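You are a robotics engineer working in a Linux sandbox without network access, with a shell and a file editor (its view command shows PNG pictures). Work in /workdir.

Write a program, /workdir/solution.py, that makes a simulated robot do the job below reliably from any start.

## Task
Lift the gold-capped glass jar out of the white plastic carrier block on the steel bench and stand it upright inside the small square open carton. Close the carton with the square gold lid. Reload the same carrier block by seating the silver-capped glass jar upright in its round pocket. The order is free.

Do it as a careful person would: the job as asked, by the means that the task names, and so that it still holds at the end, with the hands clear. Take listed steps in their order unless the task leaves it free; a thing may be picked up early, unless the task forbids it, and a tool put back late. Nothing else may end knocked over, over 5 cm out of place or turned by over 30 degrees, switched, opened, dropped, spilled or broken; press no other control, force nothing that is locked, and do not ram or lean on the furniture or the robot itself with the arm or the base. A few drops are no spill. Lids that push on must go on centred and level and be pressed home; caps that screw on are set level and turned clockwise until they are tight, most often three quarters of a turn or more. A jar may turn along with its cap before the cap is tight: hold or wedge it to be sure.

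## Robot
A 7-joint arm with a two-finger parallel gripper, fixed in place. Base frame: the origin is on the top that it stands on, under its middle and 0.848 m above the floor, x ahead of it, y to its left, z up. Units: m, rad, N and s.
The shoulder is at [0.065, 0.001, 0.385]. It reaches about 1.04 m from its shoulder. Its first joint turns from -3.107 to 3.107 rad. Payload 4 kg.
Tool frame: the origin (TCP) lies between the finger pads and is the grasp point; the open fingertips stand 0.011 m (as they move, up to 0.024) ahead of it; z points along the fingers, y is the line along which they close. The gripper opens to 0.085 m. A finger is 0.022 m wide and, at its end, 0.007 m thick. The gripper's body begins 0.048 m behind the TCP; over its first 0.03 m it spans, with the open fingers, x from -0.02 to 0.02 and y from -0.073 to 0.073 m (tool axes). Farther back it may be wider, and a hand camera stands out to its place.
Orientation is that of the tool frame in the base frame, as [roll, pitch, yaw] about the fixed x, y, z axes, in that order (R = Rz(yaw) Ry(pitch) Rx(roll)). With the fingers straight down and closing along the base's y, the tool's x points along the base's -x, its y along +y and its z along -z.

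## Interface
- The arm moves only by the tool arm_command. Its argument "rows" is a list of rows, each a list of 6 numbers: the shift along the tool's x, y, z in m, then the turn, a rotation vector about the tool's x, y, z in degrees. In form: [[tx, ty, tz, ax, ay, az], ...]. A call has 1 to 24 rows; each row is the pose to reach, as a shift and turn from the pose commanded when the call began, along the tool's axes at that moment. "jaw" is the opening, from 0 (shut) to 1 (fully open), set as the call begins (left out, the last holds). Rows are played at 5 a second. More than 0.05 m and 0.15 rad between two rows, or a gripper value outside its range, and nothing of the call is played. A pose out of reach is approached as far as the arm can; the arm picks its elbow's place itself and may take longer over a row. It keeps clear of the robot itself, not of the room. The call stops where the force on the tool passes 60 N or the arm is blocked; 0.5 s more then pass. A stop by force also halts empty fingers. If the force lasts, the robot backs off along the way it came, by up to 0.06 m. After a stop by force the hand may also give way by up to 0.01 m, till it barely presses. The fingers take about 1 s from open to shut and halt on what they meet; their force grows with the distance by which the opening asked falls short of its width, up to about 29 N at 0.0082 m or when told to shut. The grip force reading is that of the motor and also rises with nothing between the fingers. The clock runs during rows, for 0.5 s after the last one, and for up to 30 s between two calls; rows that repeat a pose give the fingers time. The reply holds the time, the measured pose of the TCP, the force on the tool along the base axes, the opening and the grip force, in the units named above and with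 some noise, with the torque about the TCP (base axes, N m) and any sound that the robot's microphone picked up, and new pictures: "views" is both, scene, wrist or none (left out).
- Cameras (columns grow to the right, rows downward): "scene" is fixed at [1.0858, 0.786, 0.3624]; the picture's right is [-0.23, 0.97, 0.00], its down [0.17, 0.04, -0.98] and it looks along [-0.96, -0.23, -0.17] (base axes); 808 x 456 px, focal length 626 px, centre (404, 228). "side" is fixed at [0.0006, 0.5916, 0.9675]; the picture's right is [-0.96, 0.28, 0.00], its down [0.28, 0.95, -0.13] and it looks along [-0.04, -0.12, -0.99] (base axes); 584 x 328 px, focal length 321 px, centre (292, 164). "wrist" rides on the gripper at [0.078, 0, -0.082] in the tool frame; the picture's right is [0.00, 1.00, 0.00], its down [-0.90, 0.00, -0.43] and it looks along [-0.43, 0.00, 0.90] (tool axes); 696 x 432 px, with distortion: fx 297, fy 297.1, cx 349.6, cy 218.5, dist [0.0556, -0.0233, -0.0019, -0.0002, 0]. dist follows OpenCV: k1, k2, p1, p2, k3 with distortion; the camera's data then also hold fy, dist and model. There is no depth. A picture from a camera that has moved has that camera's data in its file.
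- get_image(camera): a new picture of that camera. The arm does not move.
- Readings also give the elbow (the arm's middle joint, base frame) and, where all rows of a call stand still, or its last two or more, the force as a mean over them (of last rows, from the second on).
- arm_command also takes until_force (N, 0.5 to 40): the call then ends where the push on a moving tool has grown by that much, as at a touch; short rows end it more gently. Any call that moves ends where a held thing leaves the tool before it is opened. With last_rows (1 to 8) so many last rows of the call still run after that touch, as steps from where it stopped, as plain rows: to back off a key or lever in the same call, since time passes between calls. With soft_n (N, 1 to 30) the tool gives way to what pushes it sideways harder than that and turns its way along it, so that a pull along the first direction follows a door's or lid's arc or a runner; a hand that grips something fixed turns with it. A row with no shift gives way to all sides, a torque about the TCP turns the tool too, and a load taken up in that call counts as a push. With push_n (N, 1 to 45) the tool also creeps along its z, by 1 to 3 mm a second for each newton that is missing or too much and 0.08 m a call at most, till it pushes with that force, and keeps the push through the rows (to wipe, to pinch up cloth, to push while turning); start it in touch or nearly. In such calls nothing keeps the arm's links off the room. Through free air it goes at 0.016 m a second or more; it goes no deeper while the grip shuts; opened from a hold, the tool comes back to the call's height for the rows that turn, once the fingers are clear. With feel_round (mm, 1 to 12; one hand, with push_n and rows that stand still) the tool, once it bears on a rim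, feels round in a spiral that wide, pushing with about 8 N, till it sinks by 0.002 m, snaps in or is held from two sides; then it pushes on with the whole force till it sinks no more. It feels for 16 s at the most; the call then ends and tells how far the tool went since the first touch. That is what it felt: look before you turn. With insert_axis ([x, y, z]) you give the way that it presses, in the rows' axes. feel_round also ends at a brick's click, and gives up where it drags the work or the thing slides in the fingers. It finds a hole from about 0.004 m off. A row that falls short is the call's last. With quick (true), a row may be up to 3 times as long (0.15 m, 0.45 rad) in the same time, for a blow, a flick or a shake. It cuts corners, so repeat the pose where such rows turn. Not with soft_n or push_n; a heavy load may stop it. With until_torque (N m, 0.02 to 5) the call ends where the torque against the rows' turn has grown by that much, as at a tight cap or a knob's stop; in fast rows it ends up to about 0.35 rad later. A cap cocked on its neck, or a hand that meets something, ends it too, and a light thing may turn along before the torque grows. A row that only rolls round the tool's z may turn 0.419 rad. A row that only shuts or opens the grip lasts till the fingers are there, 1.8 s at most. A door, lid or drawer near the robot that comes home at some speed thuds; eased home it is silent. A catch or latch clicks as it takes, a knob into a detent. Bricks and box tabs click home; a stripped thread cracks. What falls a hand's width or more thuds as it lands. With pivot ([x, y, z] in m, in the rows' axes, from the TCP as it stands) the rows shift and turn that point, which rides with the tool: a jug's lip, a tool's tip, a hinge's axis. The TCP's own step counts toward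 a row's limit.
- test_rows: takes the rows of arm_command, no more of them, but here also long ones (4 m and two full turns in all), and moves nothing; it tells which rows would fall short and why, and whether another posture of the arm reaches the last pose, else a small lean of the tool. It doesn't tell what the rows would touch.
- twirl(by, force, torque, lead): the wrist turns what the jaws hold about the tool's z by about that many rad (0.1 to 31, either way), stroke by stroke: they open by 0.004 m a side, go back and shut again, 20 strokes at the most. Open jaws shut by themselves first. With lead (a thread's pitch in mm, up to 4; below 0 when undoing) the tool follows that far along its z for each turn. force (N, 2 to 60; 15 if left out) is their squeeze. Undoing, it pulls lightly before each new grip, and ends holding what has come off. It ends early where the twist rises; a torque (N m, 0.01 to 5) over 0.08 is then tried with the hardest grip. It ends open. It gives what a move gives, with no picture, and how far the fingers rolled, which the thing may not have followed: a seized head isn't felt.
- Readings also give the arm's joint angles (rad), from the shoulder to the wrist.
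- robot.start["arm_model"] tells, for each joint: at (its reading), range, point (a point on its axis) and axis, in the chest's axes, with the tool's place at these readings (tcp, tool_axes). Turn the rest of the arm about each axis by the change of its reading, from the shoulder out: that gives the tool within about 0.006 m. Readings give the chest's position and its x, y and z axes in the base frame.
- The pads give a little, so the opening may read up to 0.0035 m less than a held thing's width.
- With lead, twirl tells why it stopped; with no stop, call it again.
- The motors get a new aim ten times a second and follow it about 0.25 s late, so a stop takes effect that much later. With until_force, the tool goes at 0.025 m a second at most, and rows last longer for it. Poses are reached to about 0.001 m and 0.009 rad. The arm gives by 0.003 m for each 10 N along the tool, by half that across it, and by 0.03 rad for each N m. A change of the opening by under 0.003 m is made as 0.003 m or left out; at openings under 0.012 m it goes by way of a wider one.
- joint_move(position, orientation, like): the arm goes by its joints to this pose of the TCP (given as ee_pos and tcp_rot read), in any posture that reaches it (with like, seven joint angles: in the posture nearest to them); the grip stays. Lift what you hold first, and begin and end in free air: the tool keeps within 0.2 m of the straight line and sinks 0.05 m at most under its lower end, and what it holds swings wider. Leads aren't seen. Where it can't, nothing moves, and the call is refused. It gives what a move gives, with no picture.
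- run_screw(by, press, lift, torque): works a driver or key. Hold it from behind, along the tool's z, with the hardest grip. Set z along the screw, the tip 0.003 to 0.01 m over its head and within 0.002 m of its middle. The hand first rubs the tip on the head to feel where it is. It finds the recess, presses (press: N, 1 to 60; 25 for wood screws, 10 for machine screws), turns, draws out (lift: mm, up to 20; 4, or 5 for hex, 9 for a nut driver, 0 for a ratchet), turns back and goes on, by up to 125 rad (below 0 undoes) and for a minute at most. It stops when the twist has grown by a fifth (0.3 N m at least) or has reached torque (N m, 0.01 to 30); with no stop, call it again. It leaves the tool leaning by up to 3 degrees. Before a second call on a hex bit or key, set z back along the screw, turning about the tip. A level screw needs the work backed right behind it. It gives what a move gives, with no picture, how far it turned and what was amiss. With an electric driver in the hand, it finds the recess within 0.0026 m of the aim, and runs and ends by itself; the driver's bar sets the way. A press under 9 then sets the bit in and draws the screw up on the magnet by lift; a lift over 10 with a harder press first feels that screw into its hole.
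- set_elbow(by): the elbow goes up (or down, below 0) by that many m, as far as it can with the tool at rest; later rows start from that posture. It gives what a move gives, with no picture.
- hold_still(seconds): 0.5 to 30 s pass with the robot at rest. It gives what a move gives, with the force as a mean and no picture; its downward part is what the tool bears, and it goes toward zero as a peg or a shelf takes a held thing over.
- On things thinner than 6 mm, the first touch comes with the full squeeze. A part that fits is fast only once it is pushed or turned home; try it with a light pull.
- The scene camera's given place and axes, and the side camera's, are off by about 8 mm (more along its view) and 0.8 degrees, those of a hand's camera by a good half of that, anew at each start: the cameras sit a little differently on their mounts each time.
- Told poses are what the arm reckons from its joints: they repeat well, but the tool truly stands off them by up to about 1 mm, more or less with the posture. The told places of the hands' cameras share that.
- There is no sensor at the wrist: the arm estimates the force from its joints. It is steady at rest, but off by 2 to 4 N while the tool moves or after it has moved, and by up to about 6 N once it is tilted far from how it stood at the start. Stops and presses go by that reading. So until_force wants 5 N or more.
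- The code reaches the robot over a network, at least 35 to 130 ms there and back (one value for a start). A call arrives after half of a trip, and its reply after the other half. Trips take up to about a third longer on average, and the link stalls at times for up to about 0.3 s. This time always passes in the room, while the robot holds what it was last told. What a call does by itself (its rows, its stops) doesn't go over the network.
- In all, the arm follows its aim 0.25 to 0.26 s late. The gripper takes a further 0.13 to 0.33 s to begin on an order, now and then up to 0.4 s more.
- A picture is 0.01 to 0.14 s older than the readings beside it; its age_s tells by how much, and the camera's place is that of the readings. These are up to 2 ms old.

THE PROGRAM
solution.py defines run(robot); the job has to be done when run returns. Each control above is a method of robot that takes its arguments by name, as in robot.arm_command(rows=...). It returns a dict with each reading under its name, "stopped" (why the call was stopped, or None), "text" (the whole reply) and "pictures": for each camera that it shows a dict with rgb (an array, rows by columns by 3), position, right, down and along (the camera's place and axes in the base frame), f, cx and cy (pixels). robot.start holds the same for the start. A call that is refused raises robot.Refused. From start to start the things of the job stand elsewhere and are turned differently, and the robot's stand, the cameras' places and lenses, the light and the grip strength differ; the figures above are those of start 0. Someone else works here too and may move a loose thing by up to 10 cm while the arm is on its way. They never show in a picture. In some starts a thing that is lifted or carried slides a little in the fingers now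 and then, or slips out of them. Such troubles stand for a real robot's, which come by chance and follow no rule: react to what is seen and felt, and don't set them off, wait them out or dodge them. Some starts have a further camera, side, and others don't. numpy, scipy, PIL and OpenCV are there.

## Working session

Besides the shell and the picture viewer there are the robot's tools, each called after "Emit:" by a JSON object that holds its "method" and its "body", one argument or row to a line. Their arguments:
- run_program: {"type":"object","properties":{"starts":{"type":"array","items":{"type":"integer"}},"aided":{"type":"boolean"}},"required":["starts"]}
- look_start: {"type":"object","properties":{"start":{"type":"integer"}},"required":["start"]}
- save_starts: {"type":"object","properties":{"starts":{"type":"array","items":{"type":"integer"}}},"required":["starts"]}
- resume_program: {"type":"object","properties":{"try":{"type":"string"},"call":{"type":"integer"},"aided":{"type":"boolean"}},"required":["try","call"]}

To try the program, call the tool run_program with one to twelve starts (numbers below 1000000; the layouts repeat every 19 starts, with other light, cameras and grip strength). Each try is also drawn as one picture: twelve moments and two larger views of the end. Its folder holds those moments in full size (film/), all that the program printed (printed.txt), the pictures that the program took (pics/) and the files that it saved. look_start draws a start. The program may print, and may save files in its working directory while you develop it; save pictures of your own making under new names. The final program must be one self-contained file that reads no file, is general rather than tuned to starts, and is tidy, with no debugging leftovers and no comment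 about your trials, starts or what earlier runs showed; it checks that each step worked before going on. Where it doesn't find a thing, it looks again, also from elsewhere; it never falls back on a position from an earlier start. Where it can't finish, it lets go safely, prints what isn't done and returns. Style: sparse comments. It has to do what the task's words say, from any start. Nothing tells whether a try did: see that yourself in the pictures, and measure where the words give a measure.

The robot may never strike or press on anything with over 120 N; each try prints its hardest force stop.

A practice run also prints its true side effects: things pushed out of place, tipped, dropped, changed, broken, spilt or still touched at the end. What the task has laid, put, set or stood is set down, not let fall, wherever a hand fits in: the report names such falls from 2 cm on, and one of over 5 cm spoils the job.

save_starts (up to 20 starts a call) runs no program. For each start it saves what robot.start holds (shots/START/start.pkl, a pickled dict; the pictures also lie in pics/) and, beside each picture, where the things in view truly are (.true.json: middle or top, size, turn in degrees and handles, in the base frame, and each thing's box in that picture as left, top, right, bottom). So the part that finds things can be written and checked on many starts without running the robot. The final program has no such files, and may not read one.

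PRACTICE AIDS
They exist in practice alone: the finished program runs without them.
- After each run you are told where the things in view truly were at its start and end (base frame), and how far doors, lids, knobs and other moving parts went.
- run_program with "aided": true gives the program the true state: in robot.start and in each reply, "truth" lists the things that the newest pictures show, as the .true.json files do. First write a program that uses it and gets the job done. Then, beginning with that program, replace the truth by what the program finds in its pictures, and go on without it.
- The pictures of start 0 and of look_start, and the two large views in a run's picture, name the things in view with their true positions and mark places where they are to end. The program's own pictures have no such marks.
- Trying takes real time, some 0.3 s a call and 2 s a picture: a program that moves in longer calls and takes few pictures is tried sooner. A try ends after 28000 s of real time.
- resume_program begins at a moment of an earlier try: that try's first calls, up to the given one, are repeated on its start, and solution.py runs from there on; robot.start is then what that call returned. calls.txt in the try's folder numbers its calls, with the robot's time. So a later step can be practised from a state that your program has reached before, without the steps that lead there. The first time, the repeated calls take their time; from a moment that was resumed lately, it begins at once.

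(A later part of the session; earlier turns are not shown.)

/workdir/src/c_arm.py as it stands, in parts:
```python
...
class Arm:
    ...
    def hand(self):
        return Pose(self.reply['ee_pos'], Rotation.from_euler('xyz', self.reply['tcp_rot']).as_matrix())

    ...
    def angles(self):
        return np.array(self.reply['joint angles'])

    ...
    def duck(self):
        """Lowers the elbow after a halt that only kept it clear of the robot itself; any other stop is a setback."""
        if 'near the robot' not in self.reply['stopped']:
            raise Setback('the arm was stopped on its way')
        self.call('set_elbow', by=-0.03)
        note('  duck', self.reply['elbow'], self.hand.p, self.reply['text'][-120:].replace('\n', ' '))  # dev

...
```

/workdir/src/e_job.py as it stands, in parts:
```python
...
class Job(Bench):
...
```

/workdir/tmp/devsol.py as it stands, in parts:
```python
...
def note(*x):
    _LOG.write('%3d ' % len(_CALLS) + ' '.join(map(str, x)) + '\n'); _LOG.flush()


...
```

```bash
cd /workdir && cat src/e_job.py
```

```text
from d_bench import *  # build: drop

# ---------------------------------------------------------------- the job


class Grip:
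    """A hold on a thing: the hand's pose in the thing's frame, and the thing's width between the pads."""

    def __init__(self, thing, pose, width):
        self.thing, self.pose, self.width, self.aim_off = thing, pose, width, np.zeros(3)

    def hands(self, pose):
        """The poses of the hand for the thing in that pose, whichever way round it is taken."""
        return pose @ self.thing.turns @ self.pose

    def nearest(self, pose, hand):
        hands = self.hands(pose)
        return hands[np.sum(hands.axes * hand.axes, (1, 2)).argmax()]

    def load(self, hand):
        return hand @ self.pose.inverse()

    def spheres(self):
        corners = self.pose.inverse().points(self.thing.solid.hull)
        return np.c_[corners, np.zeros(len(corners))]

    def check(self, view):
        """Follows the thing if it has slid or turned in the fingers."""
        shape, load, across = self.thing.shape, self.load(view.hand), view.hand.axes[:, 1]

        def place(v):
            return Pose(load.p + v[0] * view.hand.ahead + v[1] * across + v[2] * UP, turn(v[3] * across) @ load.axes)

        spread = [0.003, 0.001, 0.003, 0.05]
        best = view.settle(shape, place, [np.zeros(4)], spread)
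        score = view.match(shape, place(best))[0]
        if score < 0.8 or np.linalg.norm(best[:3]) > 0.001:
            starts = [(x, 0, z, a) for x in np.arange(-4, 5) * 0.002 for z in np.arange(-7, 4) * 0.002
                      for a in rad(np.arange(-24, 25, 8))]
            other = view.settle(shape, place, starts, spread)
            if view.match(shape, place(other))[0] > score + 0.03:
                best, score = other, view.match(shape, place(other))[0]
        note('held', self.thing.name, round(score, 2), best[:3] * 1e3, np.degrees(best[3]).round(1))  # dev
        if score < 0.55:
            raise Setback(f'the {self.thing.name} no longer sits right in the fingers')
        if np.linalg.norm(best[:3]) > 0.001 or abs(best[3]) > rad(3 if shape is LID else 1.5):
            self.pose = place(best).inverse() @ view.hand
        view.hide(self.load(view.hand).points(self.thing.solid.hull), 5)


def grasp(top, az, tilt, width, depth):
    """The pose at which the pads' lowest corners reach that deep down an upright thing's sides."""
    axes = frame(az, tilt)
    behind = 0.011 * np.cos(2 * tilt) * (1 - 0.5 * np.sin(2 * tilt))
    return Pose(top - behind * unit(az) - depth * UP - fingertip(width) * axes[:, 2] + 0.011 * axes[:, 0], axes)


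def body_grips(thing):
    """Grips from all sides with their costs: deep or shallow across the thing, and on a jar also by its ends."""
    width, height = thing.solid.width, thing.solid.height
    kinds = [(0, width, height / 2, 0.012, 0), (0.5, width, min(height / 2, CAP_H / 2), 0.003, 0)]
    if thing.shape is CAP:
        kinds.append((1, height, height / 2, 0.012, np.pi / 2))
    for cost, across, depth, beyond, roll in kinds:
        for tilt in rad(np.arange(-180, 180, 15)):
            # Edge first, the lid is held near that edge, or it would jam between the fingers' links.
            back = 0.02 * np.sign(tilt) if thing.shape is LID and abs(np.cos(tilt)) < 0.7 else 0
            anchor = Pose([-back, 0, -depth], turn([roll, 0, 0]) @ frame(0, tilt))
            yield cost + 50 * abs(back), Grip(thing, anchor @ Pose((beyond - fingertip(across)) * UP), across)


def cheapest(cost, poses):
    index = np.unravel_index(np.argmin(cost), cost.shape)
    return cost[index], poses[index]


class Job(Bench):
    def __init__(self, robot):
        super().__init__(robot)
        self.steps = ((self.gold, self.carton), (self.silver, self.carrier), (self.lid, self.carton))
        self.misses, self.turned, self.trouble = [], 0.0, None

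    def reaching(self, hands, thing, run_up):
        """The effort of these poses together with a straight approach of that length."""
        return (self.effort(hands, JAW, thing) + self.effort(hands @ Pose(-run_up * UP), JAW, thing)) / 2

    def taking(self, grip, run_up=0.0):
        """Cost and pose for that grip on the thing where it is; places where the fingers were stopped cost more."""
        hands = grip.hands(grip.thing.pose)
        cost = self.reaching(hands, grip.thing, run_up)
        cost[clearance(hands, hand_spheres(grip.width), self.blocks(grip.thing)) < 0] = np.inf
        for miss in self.misses:
            cost += 4 * (apart(hands.p, miss.p) < 0.03) * (np.abs(hands.axes[..., 1] @ miss.axes[:, 1]) > 0.9)
        return cheapest(cost, hands)

    def giving(self, grip, target):
        hands = grip.hands(self.seated(grip.thing, target))
        inside = [t for t in self.things if t.seat is target]
        return cheapest(self.effort(hands, JAW, grip.thing, target, *inside), hands)

    def top_grips(self, thing):
        # The gold jar is held high, since the fingers do not fit into the carton.
        width, depth = thing.solid.width, {self.gold: 0.012, self.lid: 0.013, self.silver: 0.016}[thing]
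        return [Grip(thing, grasp(0 * UP, 0, tilt, width, depth), width) for tilt in TILTS]

    def stands(self, thing, within=0.004):
        self.look()
        return self.spot(thing, share=0.3) < within

    def close(self, grip):
        """Shuts the fingers; the card lid bears only a light squeeze."""
        arm = self.arm
        for touched in filter(None, (grip.thing, grip.thing.seat)):
            touched.sightings = []
        if grip.thing is not self.lid:
            arm.jaw(grip.width - 0.006)
            return arm.width > grip.width - 0.0045
        for short in (0.0009, 0.001, 0.0012):
            arm.jaw(grip.width + 0.0035)
            arm.jaw(grip.width - short)
            if arm.squeeze() > 0.7:
                return True
        return False

    def take(self, grip):
        self.held, grip.thing.doubted, grip.thing.fumbles = grip, False, 0
        self.put(grip.thing, grip.thing.pose)

    def let_go(self):
        self.held = None
        self.arm.jaw(self.arm.width + 0.012)
        self.arm.move(self.arm.pose.raised(0.03), 0.012)
        self.arm.jaw(JAW)

    def pick(self, grip, hand):
        """Lifts an upright thing; false if it has moved meanwhile or the fingers did not get round it."""
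        arm, thing = self.arm, grip.thing
        if self.observe(thing, hand, 0.06) > 0.01:
            return False
        self.travel(grip.nearest(thing.pose, hand).raised(0.027))
        if not self.stands(thing):
            return False
        hand = grip.nearest(thing.pose, hand)
        arm.move(hand.raised(0.019))
        if arm.feel(hand, 8) > 0.003:
            self.misses.append(hand)
        elif self.stands(thing) and self.close(grip) and self.stands(thing, 0.007):
            thing.sightings[-1].grip = arm.hand
            self.record(thing, [])
            note('gripped', (arm.hand.inverse() @ thing.pose).p * 1e3, arm.mount * 1e3)  # dev
            grip.pose = thing.pose.inverse() @ arm.hand
            self.take(grip)
            grip.check(self.view)
            arm.move(arm.pose.raised(0.04 if apart(thing.top, self.carrier.top) < 0.03 else 0.02), 0.01)
            return True
        self.let_go()
        return False

    def has_left(self, target):
        """Whether a new look, past the held thing, shows that the target has been moved."""
        score, share = self.look().match(target.shape, target.pose)
        note('above', round(score, 2), round(share, 2))  # dev
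        if share > 0.3:
            return score < 0.4
        seen = self.sighting(target, 0.13, 0.45)
        return bool(seen) and apart(seen.top, target.top) > 0.02

    def insert(self, target, depth):
        """Lowers the held thing by that much; true if it is home. A jar that catches in the carrier's tight pocket
        leans towards the middle and drags the carrier after it; both tell how to aim better."""
        arm, grip, probe = self.arm, self.held, 0.001 * target.pose.axes[:, 1]
        # Seen aslant by the hand's camera, a held jar seems a little farther back than it is.
        parallax = 0.0009 * arm.pose.ahead * (grip.thing.shape is CAP)
        for _ in range(5):
            seat = self.seated(grip.thing, target)
            goal = grip.nearest(seat.shifted(grip.aim_off - parallax), arm.pose)
            short = excess(BOX_H + 0.0015, lowest(goal, hand_spheres(arm.width))) if grip.thing is self.gold else -0.001
            arm.move(goal.raised(depth + 0.004), 0.01, rest=1)
            arm.feel(goal.raised(short), 9, 2 if target is self.carrier else 6)
            target.sightings = []
            if self.has_left(target) and np.isinf(self.spot(target, 0.015, 0.3)):
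                return False
            load = grip.load(arm.hand)
            depth = load.p[2] - seat.p[2]
            note('in', (grip.aim_off[:2] * 1e3).round(1), seat.p[:2], (load.axes[:2, 2] * 57).round(), ((load.p - seat.p) * 1e3).round(1))  # dev
            if depth < short + 0.005 and load.lean < rad(7):
                return True
            if target is not self.carrier or depth > 0.02 or np.isinf(self.spot(target, 0.015, 0.3)):
                break
            hint = at(np.clip(0.012 * load.axes[:, 2] - 0.4 * (target.top - seat.p), -0.001, 0.001), 0)
            if np.linalg.norm(hint) < 0.0005:
                hint, probe = probe, -1.5 * probe
            grip.aim_off = np.clip(grip.aim_off + hint, -0.003, 0.003)
        return False

    def place(self, target):
        """Brings the held thing into its seat, and lets go once it is home."""
        arm, grip = self.arm, self.held
        thing = grip.thing
        depth = target.z + thing.solid.height - self.seated(thing, target).p[2]
        for _ in range(4):
            cost, hand = self.giving(grip, target)
            if np.isinf(cost):
                raise Setback(f'the {target.name} is out of reach')
            if self.observe(target, hand.raised(depth), 0.014) > 0.01:
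                continue
            above = grip.nearest(self.seated(thing, target), hand).raised(depth + 0.012)
            self.travel(above)
            if self.has_left(target):
                continue
            if self.insert(target, depth):
                self.put(thing, self.seated(thing, target), target)
                return self.let_go()
            arm.move(arm.pose.raised(above.p[2] - arm.pose.p[2]), 0.01)
        raise Setback(f'the {thing.name} did not go home')

    def rests(self, thing):
        """Poses on the bare bench for the thing, with their costs, which include the regrips to stand it up."""
        line = np.arange(-0.3, 0.3, 0.035)
        spots = at(np.mean(self.homes(), 0), 0) + np.array([(x, y, 0) for x in line for y in line])
        spots = spots[outside(spots, self.homes()) < 0.03]
        cost = (10 * np.median([v.busy(spots[:, None] + ring(0.01, 0.07)) for v in self.wide], 0)
                + 60 * excess(0.085, distance(spots, self.blocks(thing))) + apart(spots, thing.top))
        best = np.argsort(cost + 10 * excess(apart(spots, SHOULDER), 0.6))[:20]
        sides = [turn([0, a, 0]) for a in rad([0, 90, -90, 180])]
        poses = stack([standing(spots[k], yaw) @ Pose(-(thing.solid.hull @ side[2]).min() * UP, side)
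                       for k in best for side in sides for yaw in rad(np.arange(0, 360, 15))])
        cost = np.repeat(cost[best], len(poses.p) // len(best))
        holds = [(extra, poses @ standing(0 * UP, half) @ grip.pose)
                 for extra, grip in body_grips(thing) for half in (0, np.pi)]
        efforts = [(extra + self.reaching(hands, thing, RUN_UP), self.effort(hands, JAW, thing))
                   for extra, hands in holds]
        total = np.where(poses.lean < 1, cost, np.inf)
        for _ in range(2):
            onward = np.min([take + (total + give).min() for take, give in efforts], 0)
            total = np.minimum(total, cost + 1 + onward)
        return total, poses

    def resting(self, grip, rests):
        cost, poses = rests
        return cheapest(cost + self.effort(poses @ grip.pose, JAW, grip.thing), poses)

    def set_down(self):
        """Sets the held thing down on a free spot, upright if the hand can turn that far."""
        grip = self.held
        cost, rest = self.resting(grip, self.rests(grip.thing))
        note('rest', round(cost, 2), rest.p, np.degrees(rest.lean).round())  # dev
        if np.isinf(cost):
            return self.lower()
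        self.travel((rest @ grip.pose).raised(0.025))
        self.arm.feel((rest @ grip.pose).raised(-0.002), 8)
        self.put(grip.thing, rest, found=False)
        self.let_go()

    def lower(self):
        """Lowers the held thing right where it is until something bears it, and lets go."""
        arm, grip = self.arm, self.held
        arm.feel(arm.pose.raised(-lowest(arm.pose, self.spheres())), 8)
        self.put(grip.thing, grip.load(arm.hand), found=False)
        self.let_go()

    def right(self, thing):
        """Takes a thing that lies, leans or stands badly, and sets it down better."""
        arm, rests, options = self.arm, self.rests(thing), []
        for extra, grip in body_grips(thing):
            cost, hand = self.taking(grip, RUN_UP)
            if np.isfinite(cost):
                options.append((cost + extra + self.resting(grip, rests)[0], grip, hand))
        cost, grip, hand = min(options, key=lambda o: o[0], default=(np.inf, None, None))
        if np.isinf(cost):
            return self.drag(thing)
        note('right', thing.name, round(cost, 2), hand.p, hand.axes[:, 2], hand.axes[:, 1], grip.pose.p, grip.width)  # dev
        self.misses.append(hand)
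        self.travel(hand @ Pose(-RUN_UP * UP))
        score = thing.solid.match([self.look()], thing.pose[None], 1.5)[0]
        note('  there', round(score, 2))  # dev
        if score < 0.2:
            raise self.lose(thing, 'is not where it was')
        if arm.feel(hand, 8) < 0.005 and self.close(grip):
            self.misses.pop()
            self.take(grip)
            arm.move(arm.pose.raised(0.03), 0.01)
            return self.set_down()
        arm.jaw(JAW)
        arm.move(hand @ Pose(-RUN_UP * UP), 0.012)
        raise self.lose(thing, 'could not be gripped')

    def press(self, spots, force, thing, *below):
        """Sets the shut fingertips down on the thing at the handiest of these spots; gives the height of the touch."""
        hands = stack([grasp(spot, radial(spot) + swing, tilt, 0, 0) for spot in spots
                       for swing in rad(np.arange(-60, 61, 15)) for tilt in TILTS])
        cost, hand = cheapest(self.effort(hands, 0, thing, *below), hands)
        if np.isinf(cost):
            raise Setback(f'the {thing.name} is out of reach')
        self.arm.jaw(0)
        self.travel(hand.raised(thing.hull[:, 2].max() + 0.015 - lowest(hand, hand_spheres(0))))
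        self.arm.feel(hand.raised(-0.006), force)
        note('pressed', lowest(self.arm.hand, hand_spheres(0)).round(4), self.arm.reply['force'])  # dev
        return lowest(self.arm.hand, hand_spheres(0))

    def drag(self, thing):
        """Slides a thing that the fingers cannot get round towards free bench nearer to the robot."""
        middle, blocks, ways = thing.hull.mean(0), self.blocks(thing), circle(0.06, 0, 24)[0]
        gaps = distance(thing.hull + np.multiply.outer([0, 0.3, 0.6, 1], ways)[:, :, None], blocks).min(-1)
        ahead = at(middle, 0) + 1.3 * ways[:, None] + ring(0.01, 0.05)
        clutter = np.min([np.median([v.busy(ahead) for v in views], 0) for views in (self.first, self.wide)], 0)
        cost = (excess(0.07, gaps[-1]) + excess(outside(middle + ways, self.homes()), 0) + 0.4 * clutter
                + 2 * excess(apart(middle + ways, SHOULDER), 0.75))
        cost[gaps.min(0) < np.minimum(gaps[0], 0.01) - 0.002] = np.inf
        if np.isinf(cost.min()) or distance(middle[None], blocks) < -0.01:
            thing.tries = TRIES
            raise Setback(f'the {thing.name} is stuck')
        way = ways[cost.argmin()]
        note('drag', way)  # dev
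        self.press(middle + circle(0.02 if thing is self.lid else 0, 0, 8)[0] @ thing.pose.axes.T, 6, thing)
        self.put(thing, thing.pose.shifted(way), found=False)
        start = self.arm.hand.raised(-0.003)
        self.arm.play(start.towards(start.shifted(way), 0.006))
        self.arm.move(self.arm.hand.raised(0.04))

    def turn_carton(self):
        """Turns the carton a little between the open fingers, so that the lid can be brought square to it."""
        arm, carton = self.arm, self.carton
        if self.observe(carton, self.overhead(carton.top, 0.2, 0)) > 0.01:
            return
        before = carton.yaw
        askew = wrap(before - radial(carton.top), np.pi / 2)
        sense, by = -np.sign(askew), min(abs(askew), rad(20) - self.turned)
        # The open fingers pass the carton 15 degrees off square, and touch it at 24.
        headings = radial(carton.top) + askew + sense * np.array([rad(15), rad(24) + by, rad(12) + by])
        ways = stack([stack([grasp(carton.top, az, tilt, JAW, 0.014) for az in headings]) for tilt in TILTS])
        cost, hands = cheapest(self.effort(ways, JAW, carton, self.gold).max(1), ways)
        if np.isinf(cost) or by < rad(4):
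            raise Setback('the carton is out of reach')
        self.travel(hands[0].raised(0.03))
        if self.stands(carton) and arm.feel(hands[0], 8) < 0.004:
            arm.move(hands[1], 0.008, rest=1)
            arm.move(hands[2], 0.008)
        arm.move(arm.pose.raised(0.04), 0.012)
        carton.sightings = []
        self.observe(carton, arm.pose)
        self.turned += abs(wrap(carton.yaw - before, np.pi / 2))
        note('turned', np.degrees([askew, self.turned]).round(), carton.top)  # dev

    def confirm(self, thing, target):
        """Makes sure that the thing is home, and presses the lid down."""
        view = self.overhead(thing.top, 0.2, rad(15) * (thing.tries % 3 - 1))
        self.observe(thing, view)
        if thing is self.lid:
            touch = self.press([thing.top], 10, thing, target, self.gold)
            self.arm.move(self.arm.pose.raised(0.04))
            self.arm.jaw(JAW)
            self.observe(thing, self.arm.pose, 0.03)
            home = abs(touch - thing.z + 0.002) < 0.006
        else:
            if np.isinf(self.spot(target, share=0.5)):
                self.observe(target, view)
            home = apart(thing.top, target.top) < (0.004 if target is self.carrier else 0.008)
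        note('confirm', thing.name, home, round(thing.sightings[-1].height - thing.z, 4))  # dev
        if not home or abs(thing.sightings[-1].height - thing.z) > 0.005:
            thing.doubted = thing is not self.gold
            raise self.lose(thing, 'is not home')
        thing.checked = True

    def advance(self, thing, target):
        """Does the next thing that brings this step on."""
        self.arm.jaw(JAW)
        if thing.seat is target:
            return self.confirm(thing, target)
        if not thing.upright:
            return self.right(thing)
        options = [(self.giving(grip, target)[0], *self.taking(grip), grip) for grip in self.top_grips(thing)]
        if np.isinf(min(o[0] for o in options)):
            if thing is not self.lid:
                raise Setback(f'the {target.name} is out of reach')
            return self.turn_carton()
        give, take, hand, grip = min(options, key=lambda o: o[0] + o[1])
        note('plan', thing.name, round(take, 2), round(give, 2), hand.axes[:, 2])  # dev
        if give + take > min(o[0] for o in options) + 5:
            return self.drag(thing) if thing is self.lid else self.right(thing)
        if self.pick(grip, hand):
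            return self.place(target)
        thing.fumbles += 1
        if thing.fumbles > 2:
            thing.doubted = True
            raise self.lose(thing, 'could not be picked up')

    def undone(self):
        return [(thing, target) for thing, target in self.steps if not (thing.seat is target and thing.checked)]

    def next_step(self):
        gold_in = self.steps[0] not in self.undone()
        pocket_free = not self.gold.found or apart(self.gold.top, self.carrier.top) > 0.05
        for thing, target in self.undone():
            ready = {self.gold: True, self.silver: pocket_free, self.lid: gold_in}[thing]
            if ready and thing.found and target.found and thing.tries < TRIES:
                thing.tries += 1
                return thing, target
        return None

    def work(self):
        while True:
            if self.held:
                self.set_down()
            self.find_all()
            step = self.next_step()
            if step:
                self.advance(*step)
            elif all(t.found or t.searches >= 2 for t in self.things):
                return

    def recover(self):
        trouble, self.trouble = self.trouble, None
        if self.held and isinstance(trouble, Slipped):
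            self.put(self.held.thing, self.held.load(self.arm.hand), found=False)
            self.held = None
            self.arm.jaw(JAW)
        for thing in self.things:
            thing.found = thing.found and thing.upright
        self.arm.rise(self.arm.pose.p[2] + 0.03)

    def finish(self):
        if self.held:
            self.lower()
        self.arm.rise(0.25)

    def persist(self, action, attempts):
        for _ in range(attempts):
            try:
                if self.trouble:
                    self.recover()
                return action()
            except Setback as setback:
                note('SETBACK', setback)  # dev
                self.trouble = setback


def run(robot):
    job = Job(robot)
    job.persist(job.work, 20)
    job.persist(job.finish, 3)
    for thing, target in job.undone():
        print(f'Not done: the {thing.name} is not confirmed in its place at the {target.name}.')
```

```bash
cd /workdir && cat dev/x_askew.py; cat build.py; cat dev/rec.py
```

```text
_ins = Job.insert
def _askew(self, target, depth):
    n = getattr(self, 'bad', 0)
    if self.held.thing is not self.lid or n >= 2: return _ins(self, target, depth)
    self.bad = n + 1
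    k = int(abs(self.arm.mount[0]) * 1e6) % 4
    off = (0.008, 0.02)[n] * unit(target.yaw + k * np.pi / 2 + 0.5 * n)
    note('DROP', off)
    self.arm.move(self.arm.pose.shifted(off).raised(-0.008), 0.01)
    return True
Job.insert = _askew
import sys,glob,re
mode=sys.argv[1]; parts=[]
for f in sorted(glob.glob('/workdir/src/[a-z]_*.py')):
    L=[l for l in open(f).read().split('\n') if not l.endswith('# build: drop') and not (mode=='final' and l.endswith('# dev'))]
    parts.append('\n'.join(L).strip('\n'))
s='\n\n\n'.join(parts)+'\n'
if mode!='final':
    for extra in sys.argv[2:]: s+=open(extra).read()
    s+=open('/workdir/dev/rec.py').read()
open('/workdir/solution.py','w').write(s); print(len(s.split('\n')),'lines')


import pickle as _pk, traceback as _tb
np.set_printoptions(precision=4, suppress=True, linewidth=250, legacy='1.25')
_LOG = open('log.txt', 'w'); _CALLS = []; _PAST = []
if 'RESUME' in globals():
    _START, _PAST = _pk.load(open(f'/workdir/runs/{RESUME[0]}/calls.pkl', 'rb')); _PAST = _PAST[:RESUME[1]]


def note(*x):
    _LOG.write('%3d ' % len(_CALLS) + ' '.join(map(str, x)) + '\n'); _LOG.flush()


class _Rec:
    def __init__(s, r): s.r, s.start, s.Refused = r, (_START if _PAST else r.start), r.Refused
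    def __getattr__(s, n):
        def f(**k):
            if len(_CALLS) < len(_PAST):
                name, _, out = _PAST[len(_CALLS)]; assert name == n, 'replay diverged'
                _CALLS.append((n, k, out))
                if 'refused' in out: raise s.Refused(out['refused'])
                return out
            try: out = getattr(s.r, n)(**k)
            except s.Refused as e: _CALLS.append((n, k, {'refused': str(e)})); raise
            _CALLS.append((n, k, out)); return out
        return f


_run = run


def run(robot):
    try: _run(_Rec(robot))
    except Exception: note(_tb.format_exc()); print(_tb.format_exc()[-300:])
    finally: _pk.dump((_START if _PAST else robot.start, _CALLS), open('calls.pkl', 'wb'))
```

```bash
cd /workdir && cat > dev/x_duck.py <<'E'


_pl = Job.place
def _ducked(self, target):
    arm = self.arm
    note('BEFORE', arm.reply['elbow'], arm.hand.p, arm.angles.round(2))
    arm.reply = dict(arm.reply, stopped='near the robot')
    try: arm.duck()
    except Setback as e: note('DUCKFAIL', e)
    note('AFTER', arm.reply['elbow'], arm.hand.p, arm.angles.round(2), arm.reply['stopped'], sorted(arm.reply))
    return _pl(self, target)
Job.place = _ducked
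E
python3 build.py dev dev/x_duck.py
```

```text
1692 lines
```

Emit:
{"method": "run_program", "body": {
  "starts": [5004,410],
  "aided": true
}}

```text
start 5004: the program ran to its end; ended at 285 s after 187 calls; force stops 0; side effects: none; picture: runs/063_start5004/film.png
truly, at the start (base frame, m): gold-capped cream jar middle [0.025, 0.45, 0.083], turned -90.0 degrees; gift box top [0.041, 0.582, 0.003], turned -74.0 degrees; carton lid middle [0.147, 0.715, 0.008], turned 57.0 degrees; jar carton middle [0.041, 0.582, 0.027], turned -74.0 degrees; silver-capped cream jar middle [0.21, 0.49, 0.021], turned -90.0 degrees; puck top [0.025, 0.45, 0.062], turned -90.0 degrees; jar cap middle [0.025, 0.45, 0.1], turned -90.0 degrees; jar puck middle [0.025, 0.45, 0.044], turned -90.0 degrees
truly, at the end (base frame, m): gift box top [0.041, 0.582, 0.003], turned -74.0 degrees; carton lid middle [0.041, 0.582, 0.05], turned 107.0 degrees; jar carton middle [0.041, 0.582, 0.027], turned -74.0 degrees; silver-capped cream jar middle [0.024, 0.45, 0.083], turned -70.0 degrees; puck top [0.024, 0.45, 0.062], turned -90.0 degrees; jar cap middle [0.024, 0.45, 0.1], turned -70.0 degrees; jar cap middle [0.041, 0.581, 0.042], turned -83.0 degrees; jar puck middle [0.024, 0.45, 0.044], turned -90.0 degrees; packing drawer middle [0.052, 0.47, -0.11], slid to 0.0 (shut 0.0, open 0.34); inner plug middle [0.364, 0.557, 0.007], turned -90.0 degrees; inner plug middle [0.364, 0.622, 0.007], turned -90.0 degrees; inner plug middle [0.364, 0.493, 0.007], turned -90.0 degrees; inner plug middle [0.364, 0.686, 0.007], turned -90.0 degrees; closure tray middle [0.4, 0.59, 0.006], turned -90.0 degrees; check scale tare button middle [0.179, 0.24,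 0.019], slid to -0.0 (shut 0.0, open 0.002); check scale middle [0.265, 0.295, 0.009], turned -90.0 degrees
truly, parts that move: packing drawer slides from 0 (shut) to 340 (open) mm: 0 at the start, 0 to 0 on the way, 0 at the end; check scale tare button slides from 0 (shut) to 2 (open) mm: -0 at the start, -0 to -0 on the way, -0 at the end; outfeed start button slides from 0 (shut) to 3 (open) mm: -0 at the start, -0 to -0 on the way, -0 at the end; capper button slides from 0 (shut) to 3 (open) mm: -0 at the start, -0 to -0 on the way, -0 at the end; outfeed stop button slides from 0 (shut) to 3 (open) mm: -0 at the start, -0 to -0 on the way, -0 at the end; seals drawer slides from 0 (shut) to 340 (open) mm: 0 at the start, 0 to 0 on the way, 0 at the end

start 410: the program ran to its end; ended at 270 s after 173 calls; force stops 0; side effects: none; picture: runs/063_start410/film.png
truly, at the start (base frame, m): gold-capped cream jar middle [0.025, 0.5, 0.083], turned -90.0 degrees; gift box top [0.09, 0.765, 0.003], turned 16.0 degrees; carton lid middle [0.249, 0.698, 0.008], turned 18.0 degrees; jar carton middle [0.09, 0.765, 0.027], turned 16.0 degrees; silver-capped cream jar middle [0.21, 0.54, 0.021], turned -90.0 degrees; puck top [0.025, 0.5, 0.062], turned -90.0 degrees; press lever middle [0.455, 0.322, 0.302], turned to -0.0 degrees (shut 0.0, open 90.0); jar cap middle [0.025, 0.5, 0.1], turned -90.0 degrees; press ram middle [0.46, 0.36, 0.185], slid to -0.0 (shut 0.0, open 0.056); jar cap middle [0.21, 0.54, 0.038], turned -90.0 degrees; check scale tare button middle [0.179, 0.29, 0.019], slid to -0.0 (shut 0.0, open 0.002); check scale middle [0.265, 0.345, 0.009], turned -90.0 degrees; jar puck middle [0.025, 0.5, 0.044], turned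 -90.0 degrees; outfeed start button middle [0.205, 0.18, 0.068], slid to -0.0 (shut 0.0, open 0.003); capper button middle [0.29, 0.185, 0.068], slid to -0.0 (shut 0.0, open 0.003); inner plug middle [0.364, 0.543, 0.007], turned -90.0 degrees
truly, at the end (base frame, m): gift box top [0.089, 0.828, 0.003], turned 16.0 degrees; carton lid middle [0.088, 0.828, 0.05], turned 16.0 degrees; jar carton middle [0.089, 0.828, 0.027], turned 16.0 degrees; puck top [0.025, 0.5, 0.062], turned -90.0 degrees; jar cap middle [0.088, 0.827, 0.042], turned -94.0 degrees; jar cap middle [0.025, 0.5, 0.1], turned -70.0 degrees; inner plug middle [0.364, 0.736, 0.007], turned -90.0 degrees; jar puck middle [0.025, 0.5, 0.044], turned -90.0 degrees; inner plug middle [0.364, 0.672, 0.007], turned -90.0 degrees; packing tray middle [0.4, 0.885, 0.015], turned 0.0 degrees; inner plug middle [0.364, 0.607, 0.007], turned -90.0 degrees; jar cap middle [0.435, 0.736, 0.015], turned -90.0 degrees; closure tray middle [0.4, 0.64, 0.006], turned -90.0 degrees; jar cap middle [0.435, 0.672, 0.015], turned -90.0 degrees; seals drawer middle [0.053, 1.08, -0.11], slid to 0.0 (shut 0.0, open 0.34); clamp wing nut middle [0.274, 1.222, 0.175], turned to 0.0 degrees (shut 0.0, open 180.0)
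truly, parts that move: press lever turns from 0 (shut) to 90 (open) degrees: -0 at the start, -0 to -0 on the way, -0 at the end; press ram slides from 0 (shut) to 56 (open) mm: -0 at the start, -0 to -0 on the way, -0 at the end; check scale tare button slides from 0 (shut) to 2 (open) mm: -0 at the start, -0 to -0 on the way, -0 at the end; outfeed start button slides from 0 (shut) to 3 (open) mm: -0 at the start, -0 to -0 on the way, -0 at the end; capper button slides from 0 (shut) to 3 (open) mm: -0 at the start, -0 to -0 on the way, -0 at the end; packing drawer slides from 0 (shut) to 340 (open) mm: 0 at the start, 0 to 0 on the way, 0 at the end; counter reset button slides from 0 (shut) to 3 (open) mm: -0 at the start, -0 to -0 on the way, -0 at the end; seals drawer slides from 0 (shut) to 340 (open) mm: 0 at the start, 0 to 0 on the way, 0 at the end
```

```bash
cd /workdir && for s in 5004 410; do grep -E "BEFORE|AFTER|duck|DUCK|STOP .*near|SETBACK" runs/063_start$s/log.txt | cut -c1-330; echo; done
```

```text
  2   STOP the arm was blocked (arm near the robot's body); the commanded pose is now the measured one [-0.1339  0.4401  0.4699] [1.7, 0.5, -0.7] 
  3   duck [0.1051, 0.2428, 0.7259] [-0.1339  0.44    0.4698] hest position: [0.0003, -0.0001, 0.3848] chest axes: [[1.0, 0.0, 0.0], [0.0, 1.0, 0.0], [0.0, 0.0, 1.0]] stops so far: 1
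 74 BEFORE [0.062, 0.26, 0.7161] [0.0238 0.4505 0.1589] [ 1.58  0.67 -0.1   1.82  0.1   0.66 -0.17]
 75   duck [0.163, 0.274, 0.6869] [0.0239 0.4512 0.1586] hest position: [0.0003, -0.0001, 0.3848] chest axes: [[1.0, 0.0, 0.0], [0.0, 1.0, 0.0], [0.0, 0.0, 1.0]] stops so far: 1
 75 AFTER [0.163, 0.274, 0.6869] [0.0239 0.4512 0.1586] [ 1.23  0.78 -0.65  1.8   0.64  0.78 -0.64] None ['chest axes', 'chest position', 'ee_pos', 'elbow', 'force', 'gripper_force', 'joint angles', 'moment', 'pictures', 'stopped', 'stops so far', 'tcp_rot', 'text', 'time_s', 'truth', 'width']
106 BEFORE [0.1639, 0.3178, 0.64] [0.2101 0.4915 0.0728] [ 1.27  0.92  0.    1.61  0.    0.61 -0.04]
107   duck [0.262, 0.288, 0.6152] [0.2099 0.4915 0.0726] hest position: [0.0003, -0.0001, 0.3848] chest axes: [[1.0, 0.0, 0.0], [0.0, 1.0, 0.0], [0.0, 0.0, 1.0]] stops so far: 1
107 AFTER [0.262, 0.288, 0.6152] [0.2099 0.4915 0.0726] [ 0.98  1.   -0.5   1.6   0.66  0.73 -0.56] None ['chest axes', 'chest position', 'ee_pos', 'elbow', 'force', 'gripper_force', 'joint angles', 'moment', 'pictures', 'stopped', 'stops so far', 'tcp_rot', 'text', 'time_s', 'truth', 'width']
150 BEFORE [0.0311, 0.4079, 0.486] [0.0854 0.7483 0.0385] [ 1.66  1.33  0.16  0.74  0.02  0.88 -0.74]
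151   duck [-0.034, 0.4029, 0.4591] [0.0856 0.7485 0.0384] hest position: [0.0003, -0.0001, 0.3848] chest axes: [[1.0, 0.0, 0.0], [0.0, 1.0, 0.0], [0.0, 0.0, 1.0]] stops so far: 1
151 AFTER [-0.034, 0.4029, 0.4591] [0.0856 0.7485 0.0384] [ 1.82  1.38  0.72  0.75 -0.64  0.95 -0.46] None ['chest axes', 'chest position', 'ee_pos', 'elbow', 'force', 'gripper_force', 'joint angles', 'moment', 'pictures', 'stopped', 'stops so far', 'tcp_rot', 'text', 'time_s', 'truth', 'width']

 72 BEFORE [0.0249, 0.2381, 0.7301] [0.0253 0.4966 0.1619] [ 1.74  0.61  0.11  2.12  1.13 -0.02 -1.24]
 73   duck [0.0239, 0.2389, 0.73] [0.0252 0.4965 0.1616] he arm can: row 1 chest position: [0.0, -0.0001, 0.3847] chest axes: [[1.0, 0.0, 0.0], [0.0, 1.0, 0.0], [0.0, 0.0, 1.0]]
 73 AFTER [0.0239, 0.2389, 0.73] [0.0252 0.4965 0.1616] [ 1.74  0.61  0.11  2.12  1.13 -0.03 -1.23] None ['chest axes', 'chest position', 'ee_pos', 'elbow', 'force', 'gripper_force', 'joint angles', 'moment', 'out of reach, approached as far as the arm can', 'pictures', 'stopped', 'tcp_rot', 'text', 'time_s', 'truth', 'width']
109 BEFORE [0.159, 0.3359, 0.6179] [0.2094 0.5393 0.0729] [ 1.3   0.98  0.    1.43 -0.01  0.72 -0.06]
110   duck [0.256, 0.309, 0.5929] [0.2098 0.539  0.0728] 6, 0.309, 0.5929] chest position: [0.0, -0.0001, 0.3847] chest axes: [[1.0, 0.0, 0.0], [0.0, 1.0, 0.0], [0.0, 0.0, 1.0]]
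110 AFTER [0.256, 0.309, 0.5929] [0.2098 0.539  0.0728] [ 1.02  1.06 -0.51  1.42  0.62  0.82 -0.51] None ['chest axes', 'chest position', 'ee_pos', 'elbow', 'force', 'gripper_force', 'joint angles', 'moment', 'pictures', 'stopped', 'tcp_rot', 'text', 'time_s', 'truth', 'width']
147 BEFORE [0.2671, 0.334, 0.5359] [0.2492 0.6963 0.0405] [ 1.03  1.21 -0.27  1.23 -0.32  0.36  1.07]
148   duck [0.313, 0.3111, 0.5131] [0.2492 0.6964 0.0406] , 0.3111, 0.5131] chest position: [0.0, -0.0001, 0.3847] chest axes: [[1.0, 0.0, 0.0], [0.0, 1.0, 0.0], [0.0, 0.0, 1.0]]
148 AFTER [0.313, 0.3111, 0.5131] [0.2492 0.6964 0.0406] [ 0.9   1.27 -0.56  1.22  0.37  0.36  0.56] None ['chest axes', 'chest position', 'ee_pos', 'elbow', 'force', 'gripper_force', 'joint angles', 'moment', 'pictures', 'stopped', 'tcp_rot', 'text', 'time_s', 'truth', 'width']
```

```bash
cd /workdir && python3 build.py dev dev/x_askew.py
```

```text
1692 lines
```

Emit:
{"method": "run_program", "body": {
  "starts": [411,414,417,422],
  "aided": true
}}

```text
start 411: the program ran to its end; ended at 776 s after 478 calls; force stops 0; side effects: none; picture: runs/064_start411/film.png
truly, at the start (base frame, m): gold-capped cream jar middle [0.025, 0.55, 0.083], turned -90.0 degrees; gift box top [0.089, 0.817, 0.003], turned -70.0 degrees; carton lid middle [0.233, 0.762, 0.008], turned 136.0 degrees; jar carton middle [0.089, 0.817, 0.027], turned -70.0 degrees; silver-capped cream jar middle [0.21, 0.59, 0.021], turned -90.0 degrees; puck top [0.025, 0.55, 0.062], turned -90.0 degrees; jar cap middle [0.025, 0.55, 0.1], turned -90.0 degrees; press lever middle [0.455, 0.372, 0.302], turned to -0.0 degrees (shut 0.0, open 90.0); check scale tare button middle [0.179, 0.34, 0.019], slid to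 -0.0 (shut 0.0, open 0.002); jar cap middle [0.21, 0.59, 0.038], turned -90.0 degrees; outfeed start button middle [0.205, 0.23, 0.068], slid to -0.0 (shut 0.0, open 0.003); check scale middle [0.265, 0.395, 0.009], turned -90.0 degrees; press ram middle [0.46, 0.41, 0.185], slid to -0.0 (shut 0.0, open 0.056); jar puck middle [0.025, 0.55, 0.044], turned -90.0 degrees; capper button middle [0.29, 0.235, 0.068], slid to -0.0 (shut 0.0, open 0.003); outfeed stop button middle [0.205, 0.17, 0.068], slid to -0.0 (shut 0.0, open 0.003)
truly, at the end (base frame, m): gift box top [0.089, 0.826, 0.003], turned -70.0 degrees; carton lid middle [0.088, 0.825, 0.05], turned -160.0 degrees; jar carton middle [0.089, 0.826, 0.027], turned -70.0 degrees; puck top [0.025, 0.55, 0.062], turned -90.0 degrees; jar cap middle [0.088, 0.826, 0.042], turned -90.0 degrees; jar cap middle [0.025, 0.55, 0.1], turned -80.0 degrees; jar puck middle [0.025, 0.55, 0.044], turned -90.0 degrees; inner plug middle [0.364, 0.786, 0.007], turned -90.0 degrees; inner plug middle [0.364, 0.722, 0.007], turned -90.0 degrees; inner plug middle [0.364, 0.657, 0.007], turned -90.0 degrees; packing tray middle [0.4, 0.935, 0.015], turned 0.0 degrees; closure tray middle [0.4, 0.69, 0.006], turned -90.0 degrees; jar cap middle [0.435, 0.786, 0.015], turned -90.0 degrees; jar cap middle [0.435, 0.722, 0.015], turned -90.0 degrees; inner plug middle [0.364, 0.593, 0.007], turned -90.0 degrees; packing drawer middle [0.052, 0.57, -0.11], slid to 0.0 (shut 0.0, open 0.34)
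truly, parts that move: press lever turns from 0 (shut) to 90 (open) degrees: -0 at the start, -0 to -0 on the way, -0 at the end; check scale tare button slides from 0 (shut) to 2 (open) mm: -0 at the start, -0 to -0 on the way, -0 at the end; outfeed start button slides from 0 (shut) to 3 (open) mm: -0 at the start, -0 to -0 on the way, -0 at the end; press ram slides from 0 (shut) to 56 (open) mm: -0 at the start, -0 to -0 on the way, -0 at the end; capper button slides from 0 (shut) to 3 (open) mm: -0 at the start, -0 to -0 on the way, -0 at the end; outfeed stop button slides from 0 (shut) to 3 (open) mm: -0 at the start, -0 to -0 on the way, -0 at the end; packing drawer slides from 0 (shut) to 340 (open) mm: 0 at the start, 0 to 0 on the way, 0 at the end; counter reset button slides from 0 (shut) to 3 (open) mm: -0 at the start, -0 to -0 on the way, -0 at the end

start 414: the program ran to its end; ended at 288 s after 181 calls; force stops 0; side effects: none; picture: runs/064_start414/film.png
truly, at the start (base frame, m): gift box top [0.012, 0.788, 0.003], turned 77.0 degrees; carton lid middle [0.197, 0.865, 0.008], turned 152.0 degrees; jar carton middle [0.012, 0.788, 0.027], turned 77.0 degrees; silver-capped cream jar middle [0.21, 0.49, 0.021], turned -90.0 degrees; puck top [0.025, 0.45, 0.062], turned -90.0 degrees; press lever middle [0.455, 0.272, 0.302], turned to -0.0 degrees (shut 0.0, open 90.0); press ram middle [0.46, 0.31, 0.185], slid to -0.0 (shut 0.0, open 0.056); jar cap middle [0.21, 0.49, 0.038], turned -90.0 degrees; jar cap middle [0.025, 0.45, 0.1], turned -90.0 degrees; check scale middle [0.265, 0.295, 0.009], turned -90.0 degrees; inner plug middle [0.364, 0.493, 0.007], turned -90.0 degrees; jar cap middle [0.435,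 0.493, 0.015], turned -90.0 degrees; inner plug middle [0.364, 0.557, 0.007], turned -90.0 degrees; check scale tare button middle [0.179, 0.24, 0.019], slid to -0.0 (shut 0.0, open 0.002); jar cap middle [0.435, 0.557, 0.015], turned -90.0 degrees; capper button middle [0.29, 0.135, 0.068], slid to -0.0 (shut 0.0, open 0.003)
truly, at the end (base frame, m): gift box top [0.012, 0.791, 0.003], turned 77.0 degrees; carton lid middle [0.009, 0.782, 0.055], turned 168.0 degrees; jar carton middle [0.012, 0.791, 0.027], turned 77.0 degrees; puck top [0.024, 0.45, 0.062], turned -90.0 degrees; jar cap middle [0.011, 0.79, 0.042], turned -82.0 degrees; jar cap middle [0.023, 0.45, 0.1], turned -70.0 degrees; jar puck middle [0.024, 0.45, 0.044], turned -90.0 degrees; inner plug middle [0.364, 0.686, 0.007], turned -90.0 degrees; seals drawer middle [0.052, 1.03, -0.11], slid to 0.0 (shut 0.0, open 0.34)
truly, parts that move: press lever turns from 0 (shut) to 90 (open) degrees: -0 at the start, -0 to -0 on the way, -0 at the end; press ram slides from 0 (shut) to 56 (open) mm: -0 at the start, -0 to -0 on the way, -0 at the end; check scale tare button slides from 0 (shut) to 2 (open) mm: -0 at the start, -0 to -0 on the way, -0 at the end; capper button slides from 0 (shut) to 3 (open) mm: -0 at the start, -0 to -0 on the way, -0 at the end; packing drawer slides from 0 (shut) to 340 (open) mm: 0 at the start, 0 to 0 on the way, 0 at the end; seals drawer slides from 0 (shut) to 340 (open) mm: 0 at the start, 0 to 0 on the way, 0 at the end; outfeed start button slides from 0 (shut) to 3 (open) mm: -0 at the start, -0 to -0 on the way, -0 at the end; outfeed stop button slides from 0 (shut) to 3 (open) mm: -0 at the start, -0 to -0 on the way, -0 at the end

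start 417: the program ran to its end; ended at 973 s after 586 calls; force stops 0; side effects: none; picture: runs/064_start417/film.png
truly, at the start (base frame, m): gold-capped cream jar middle [0.55, -0.025, 0.083], turned 180.0 degrees; gift box top [0.972, -0.032, 0.003], turned 134.0 degrees; carton lid middle [0.738, -0.256, 0.008], turned -138.0 degrees; jar carton middle [0.972, -0.032, 0.027], turned 134.0 degrees; silver-capped cream jar middle [0.59, -0.21, 0.021], turned 180.0 degrees; puck top [0.55, -0.025, 0.062], turned 180.0 degrees; jar cap middle [0.55, -0.025, 0.1], turned 180.0 degrees
truly, at the end (base frame, m): gift box top [0.975, -0.036, 0.003], turned 153.0 degrees; carton lid middle [0.975, -0.035, 0.05], turned -117.0 degrees; jar carton middle [0.975, -0.036, 0.027], turned 153.0 degrees; puck top [0.549, -0.027, 0.062], turned 180.0 degrees; jar cap middle [0.976, -0.04, 0.042], turned -128.0 degrees; seals drawer middle [1.13, -0.053, -0.11], slid to 0.0 (shut 0.0, open 0.34); packing tray middle [0.935, -0.4, 0.015], turned -90.0 degrees; jar cap middle [0.55, -0.027, 0.1], turned -160.0 degrees; wide filling nozzle middle [1.32, -0.301, 0.186], turned 180.0 degrees; inner plug middle [0.786, -0.364, 0.007], turned 180.0 degrees
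truly, parts that move: press lever turns from 0 (shut) to 90 (open) degrees: -0 at the start, -0 to -0 on the way, -0 at the end; press ram slides from 0 (shut) to 56 (open) mm: -0 at the start, -0 to -0 on the way, -0 at the end; packing drawer slides from 0 (shut) to 340 (open) mm: 0 at the start, 0 to 0 on the way, 0 at the end; check scale tare button slides from 0 (shut) to 2 (open) mm: -0 at the start, -0 to -0 on the way, -0 at the end; seals drawer slides from 0 (shut) to 340 (open) mm: 0 at the start, 0 to 0 on the way, 0 at the end; outfeed start button slides from 0 (shut) to 3 (open) mm: -0 at the start, -0 to -0 on the way, -0 at the end; capper button slides from 0 (shut) to 3 (open) mm: -0 at the start, -0 to -0 on the way, -0 at the end; outfeed stop button slides from 0 (shut) to 3 (open) mm: -0 at the start, -0 to -0 on the way, -0 at the end

start 422: the program ran to its end; ended at 800 s after 473 calls; force stops 0; side effects: none; picture: runs/064_start422/film.png
truly, at the start (base frame, m): gold-capped cream jar middle [0.55, -0.025, 0.083], turned 180.0 degrees; gift box top [0.833, 0.026, 0.003], turned 46.0 degrees; carton lid middle [0.969, -0.142, 0.008], turned 80.0 degrees; jar carton middle [0.833, 0.026, 0.027], turned 46.0 degrees; silver-capped cream jar middle [0.59, -0.21, 0.021], turned 180.0 degrees; puck top [0.55, -0.025, 0.062], turned 180.0 degrees; jar cap middle [0.55, -0.025, 0.1], turned 180.0 degrees; jar cap middle [0.59, -0.21, 0.038], turned 180.0 degrees; jar puck middle [0.55, -0.025, 0.044], turned 180.0 degrees; check scale tare button middle [0.34, -0.179, 0.019], slid to -0.0 (shut 0.0, open 0.002); check scale middle [0.395, -0.265, 0.009], turned 180.0 degrees; press lever middle [0.372, -0.455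, 0.302], turned to -0.0 degrees (shut 0.0, open 90.0); press ram middle [0.41, -0.46, 0.185], slid to -0.0 (shut 0.0, open 0.056); inner plug middle [0.593, -0.364, 0.007], turned 180.0 degrees; outfeed start button middle [0.23, -0.205, 0.068], slid to -0.0 (shut 0.0, open 0.003); inner plug middle [0.657, -0.364, 0.007], turned 180.0 degrees
truly, at the end (base frame, m): gift box top [0.839, 0.024, 0.003], turned 46.0 degrees; carton lid middle [0.839, 0.023, 0.05], turned 136.0 degrees; jar carton middle [0.839, 0.024, 0.027], turned 46.0 degrees; silver-capped cream jar middle [0.55, -0.026, 0.083], turned -160.0 degrees; puck top [0.55, -0.025, 0.062], turned 180.0 degrees; jar cap middle [0.838, 0.024, 0.042], turned -174.0 degrees; jar cap middle [0.55, -0.026, 0.1], turned -160.0 degrees; jar puck middle [0.55, -0.025, 0.044], turned 180.0 degrees
truly, parts that move: check scale tare button slides from 0 (shut) to 2 (open) mm: -0 at the start, -0 to -0 on the way, -0 at the end; press lever turns from 0 (shut) to 90 (open) degrees: -0 at the start, -0 to -0 on the way, -0 at the end; press ram slides from 0 (shut) to 56 (open) mm: -0 at the start, -0 to -0 on the way, -0 at the end; outfeed start button slides from 0 (shut) to 3 (open) mm: -0 at the start, -0 to -0 on the way, -0 at the end; seals drawer slides from 0 (shut) to 340 (open) mm: 0 at the start, 0 to 0 on the way, 0 at the end; packing drawer slides from 0 (shut) to 340 (open) mm: 0 at the start, 0 to 0 on the way, 0 at the end; capper button slides from 0 (shut) to 3 (open) mm: -0 at the start, -0 to -0 on the way, -0 at the end; outfeed stop button slides from 0 (shut) to 3 (open) mm: -0 at the start, -0 to -0 on the way, -0 at the end
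```

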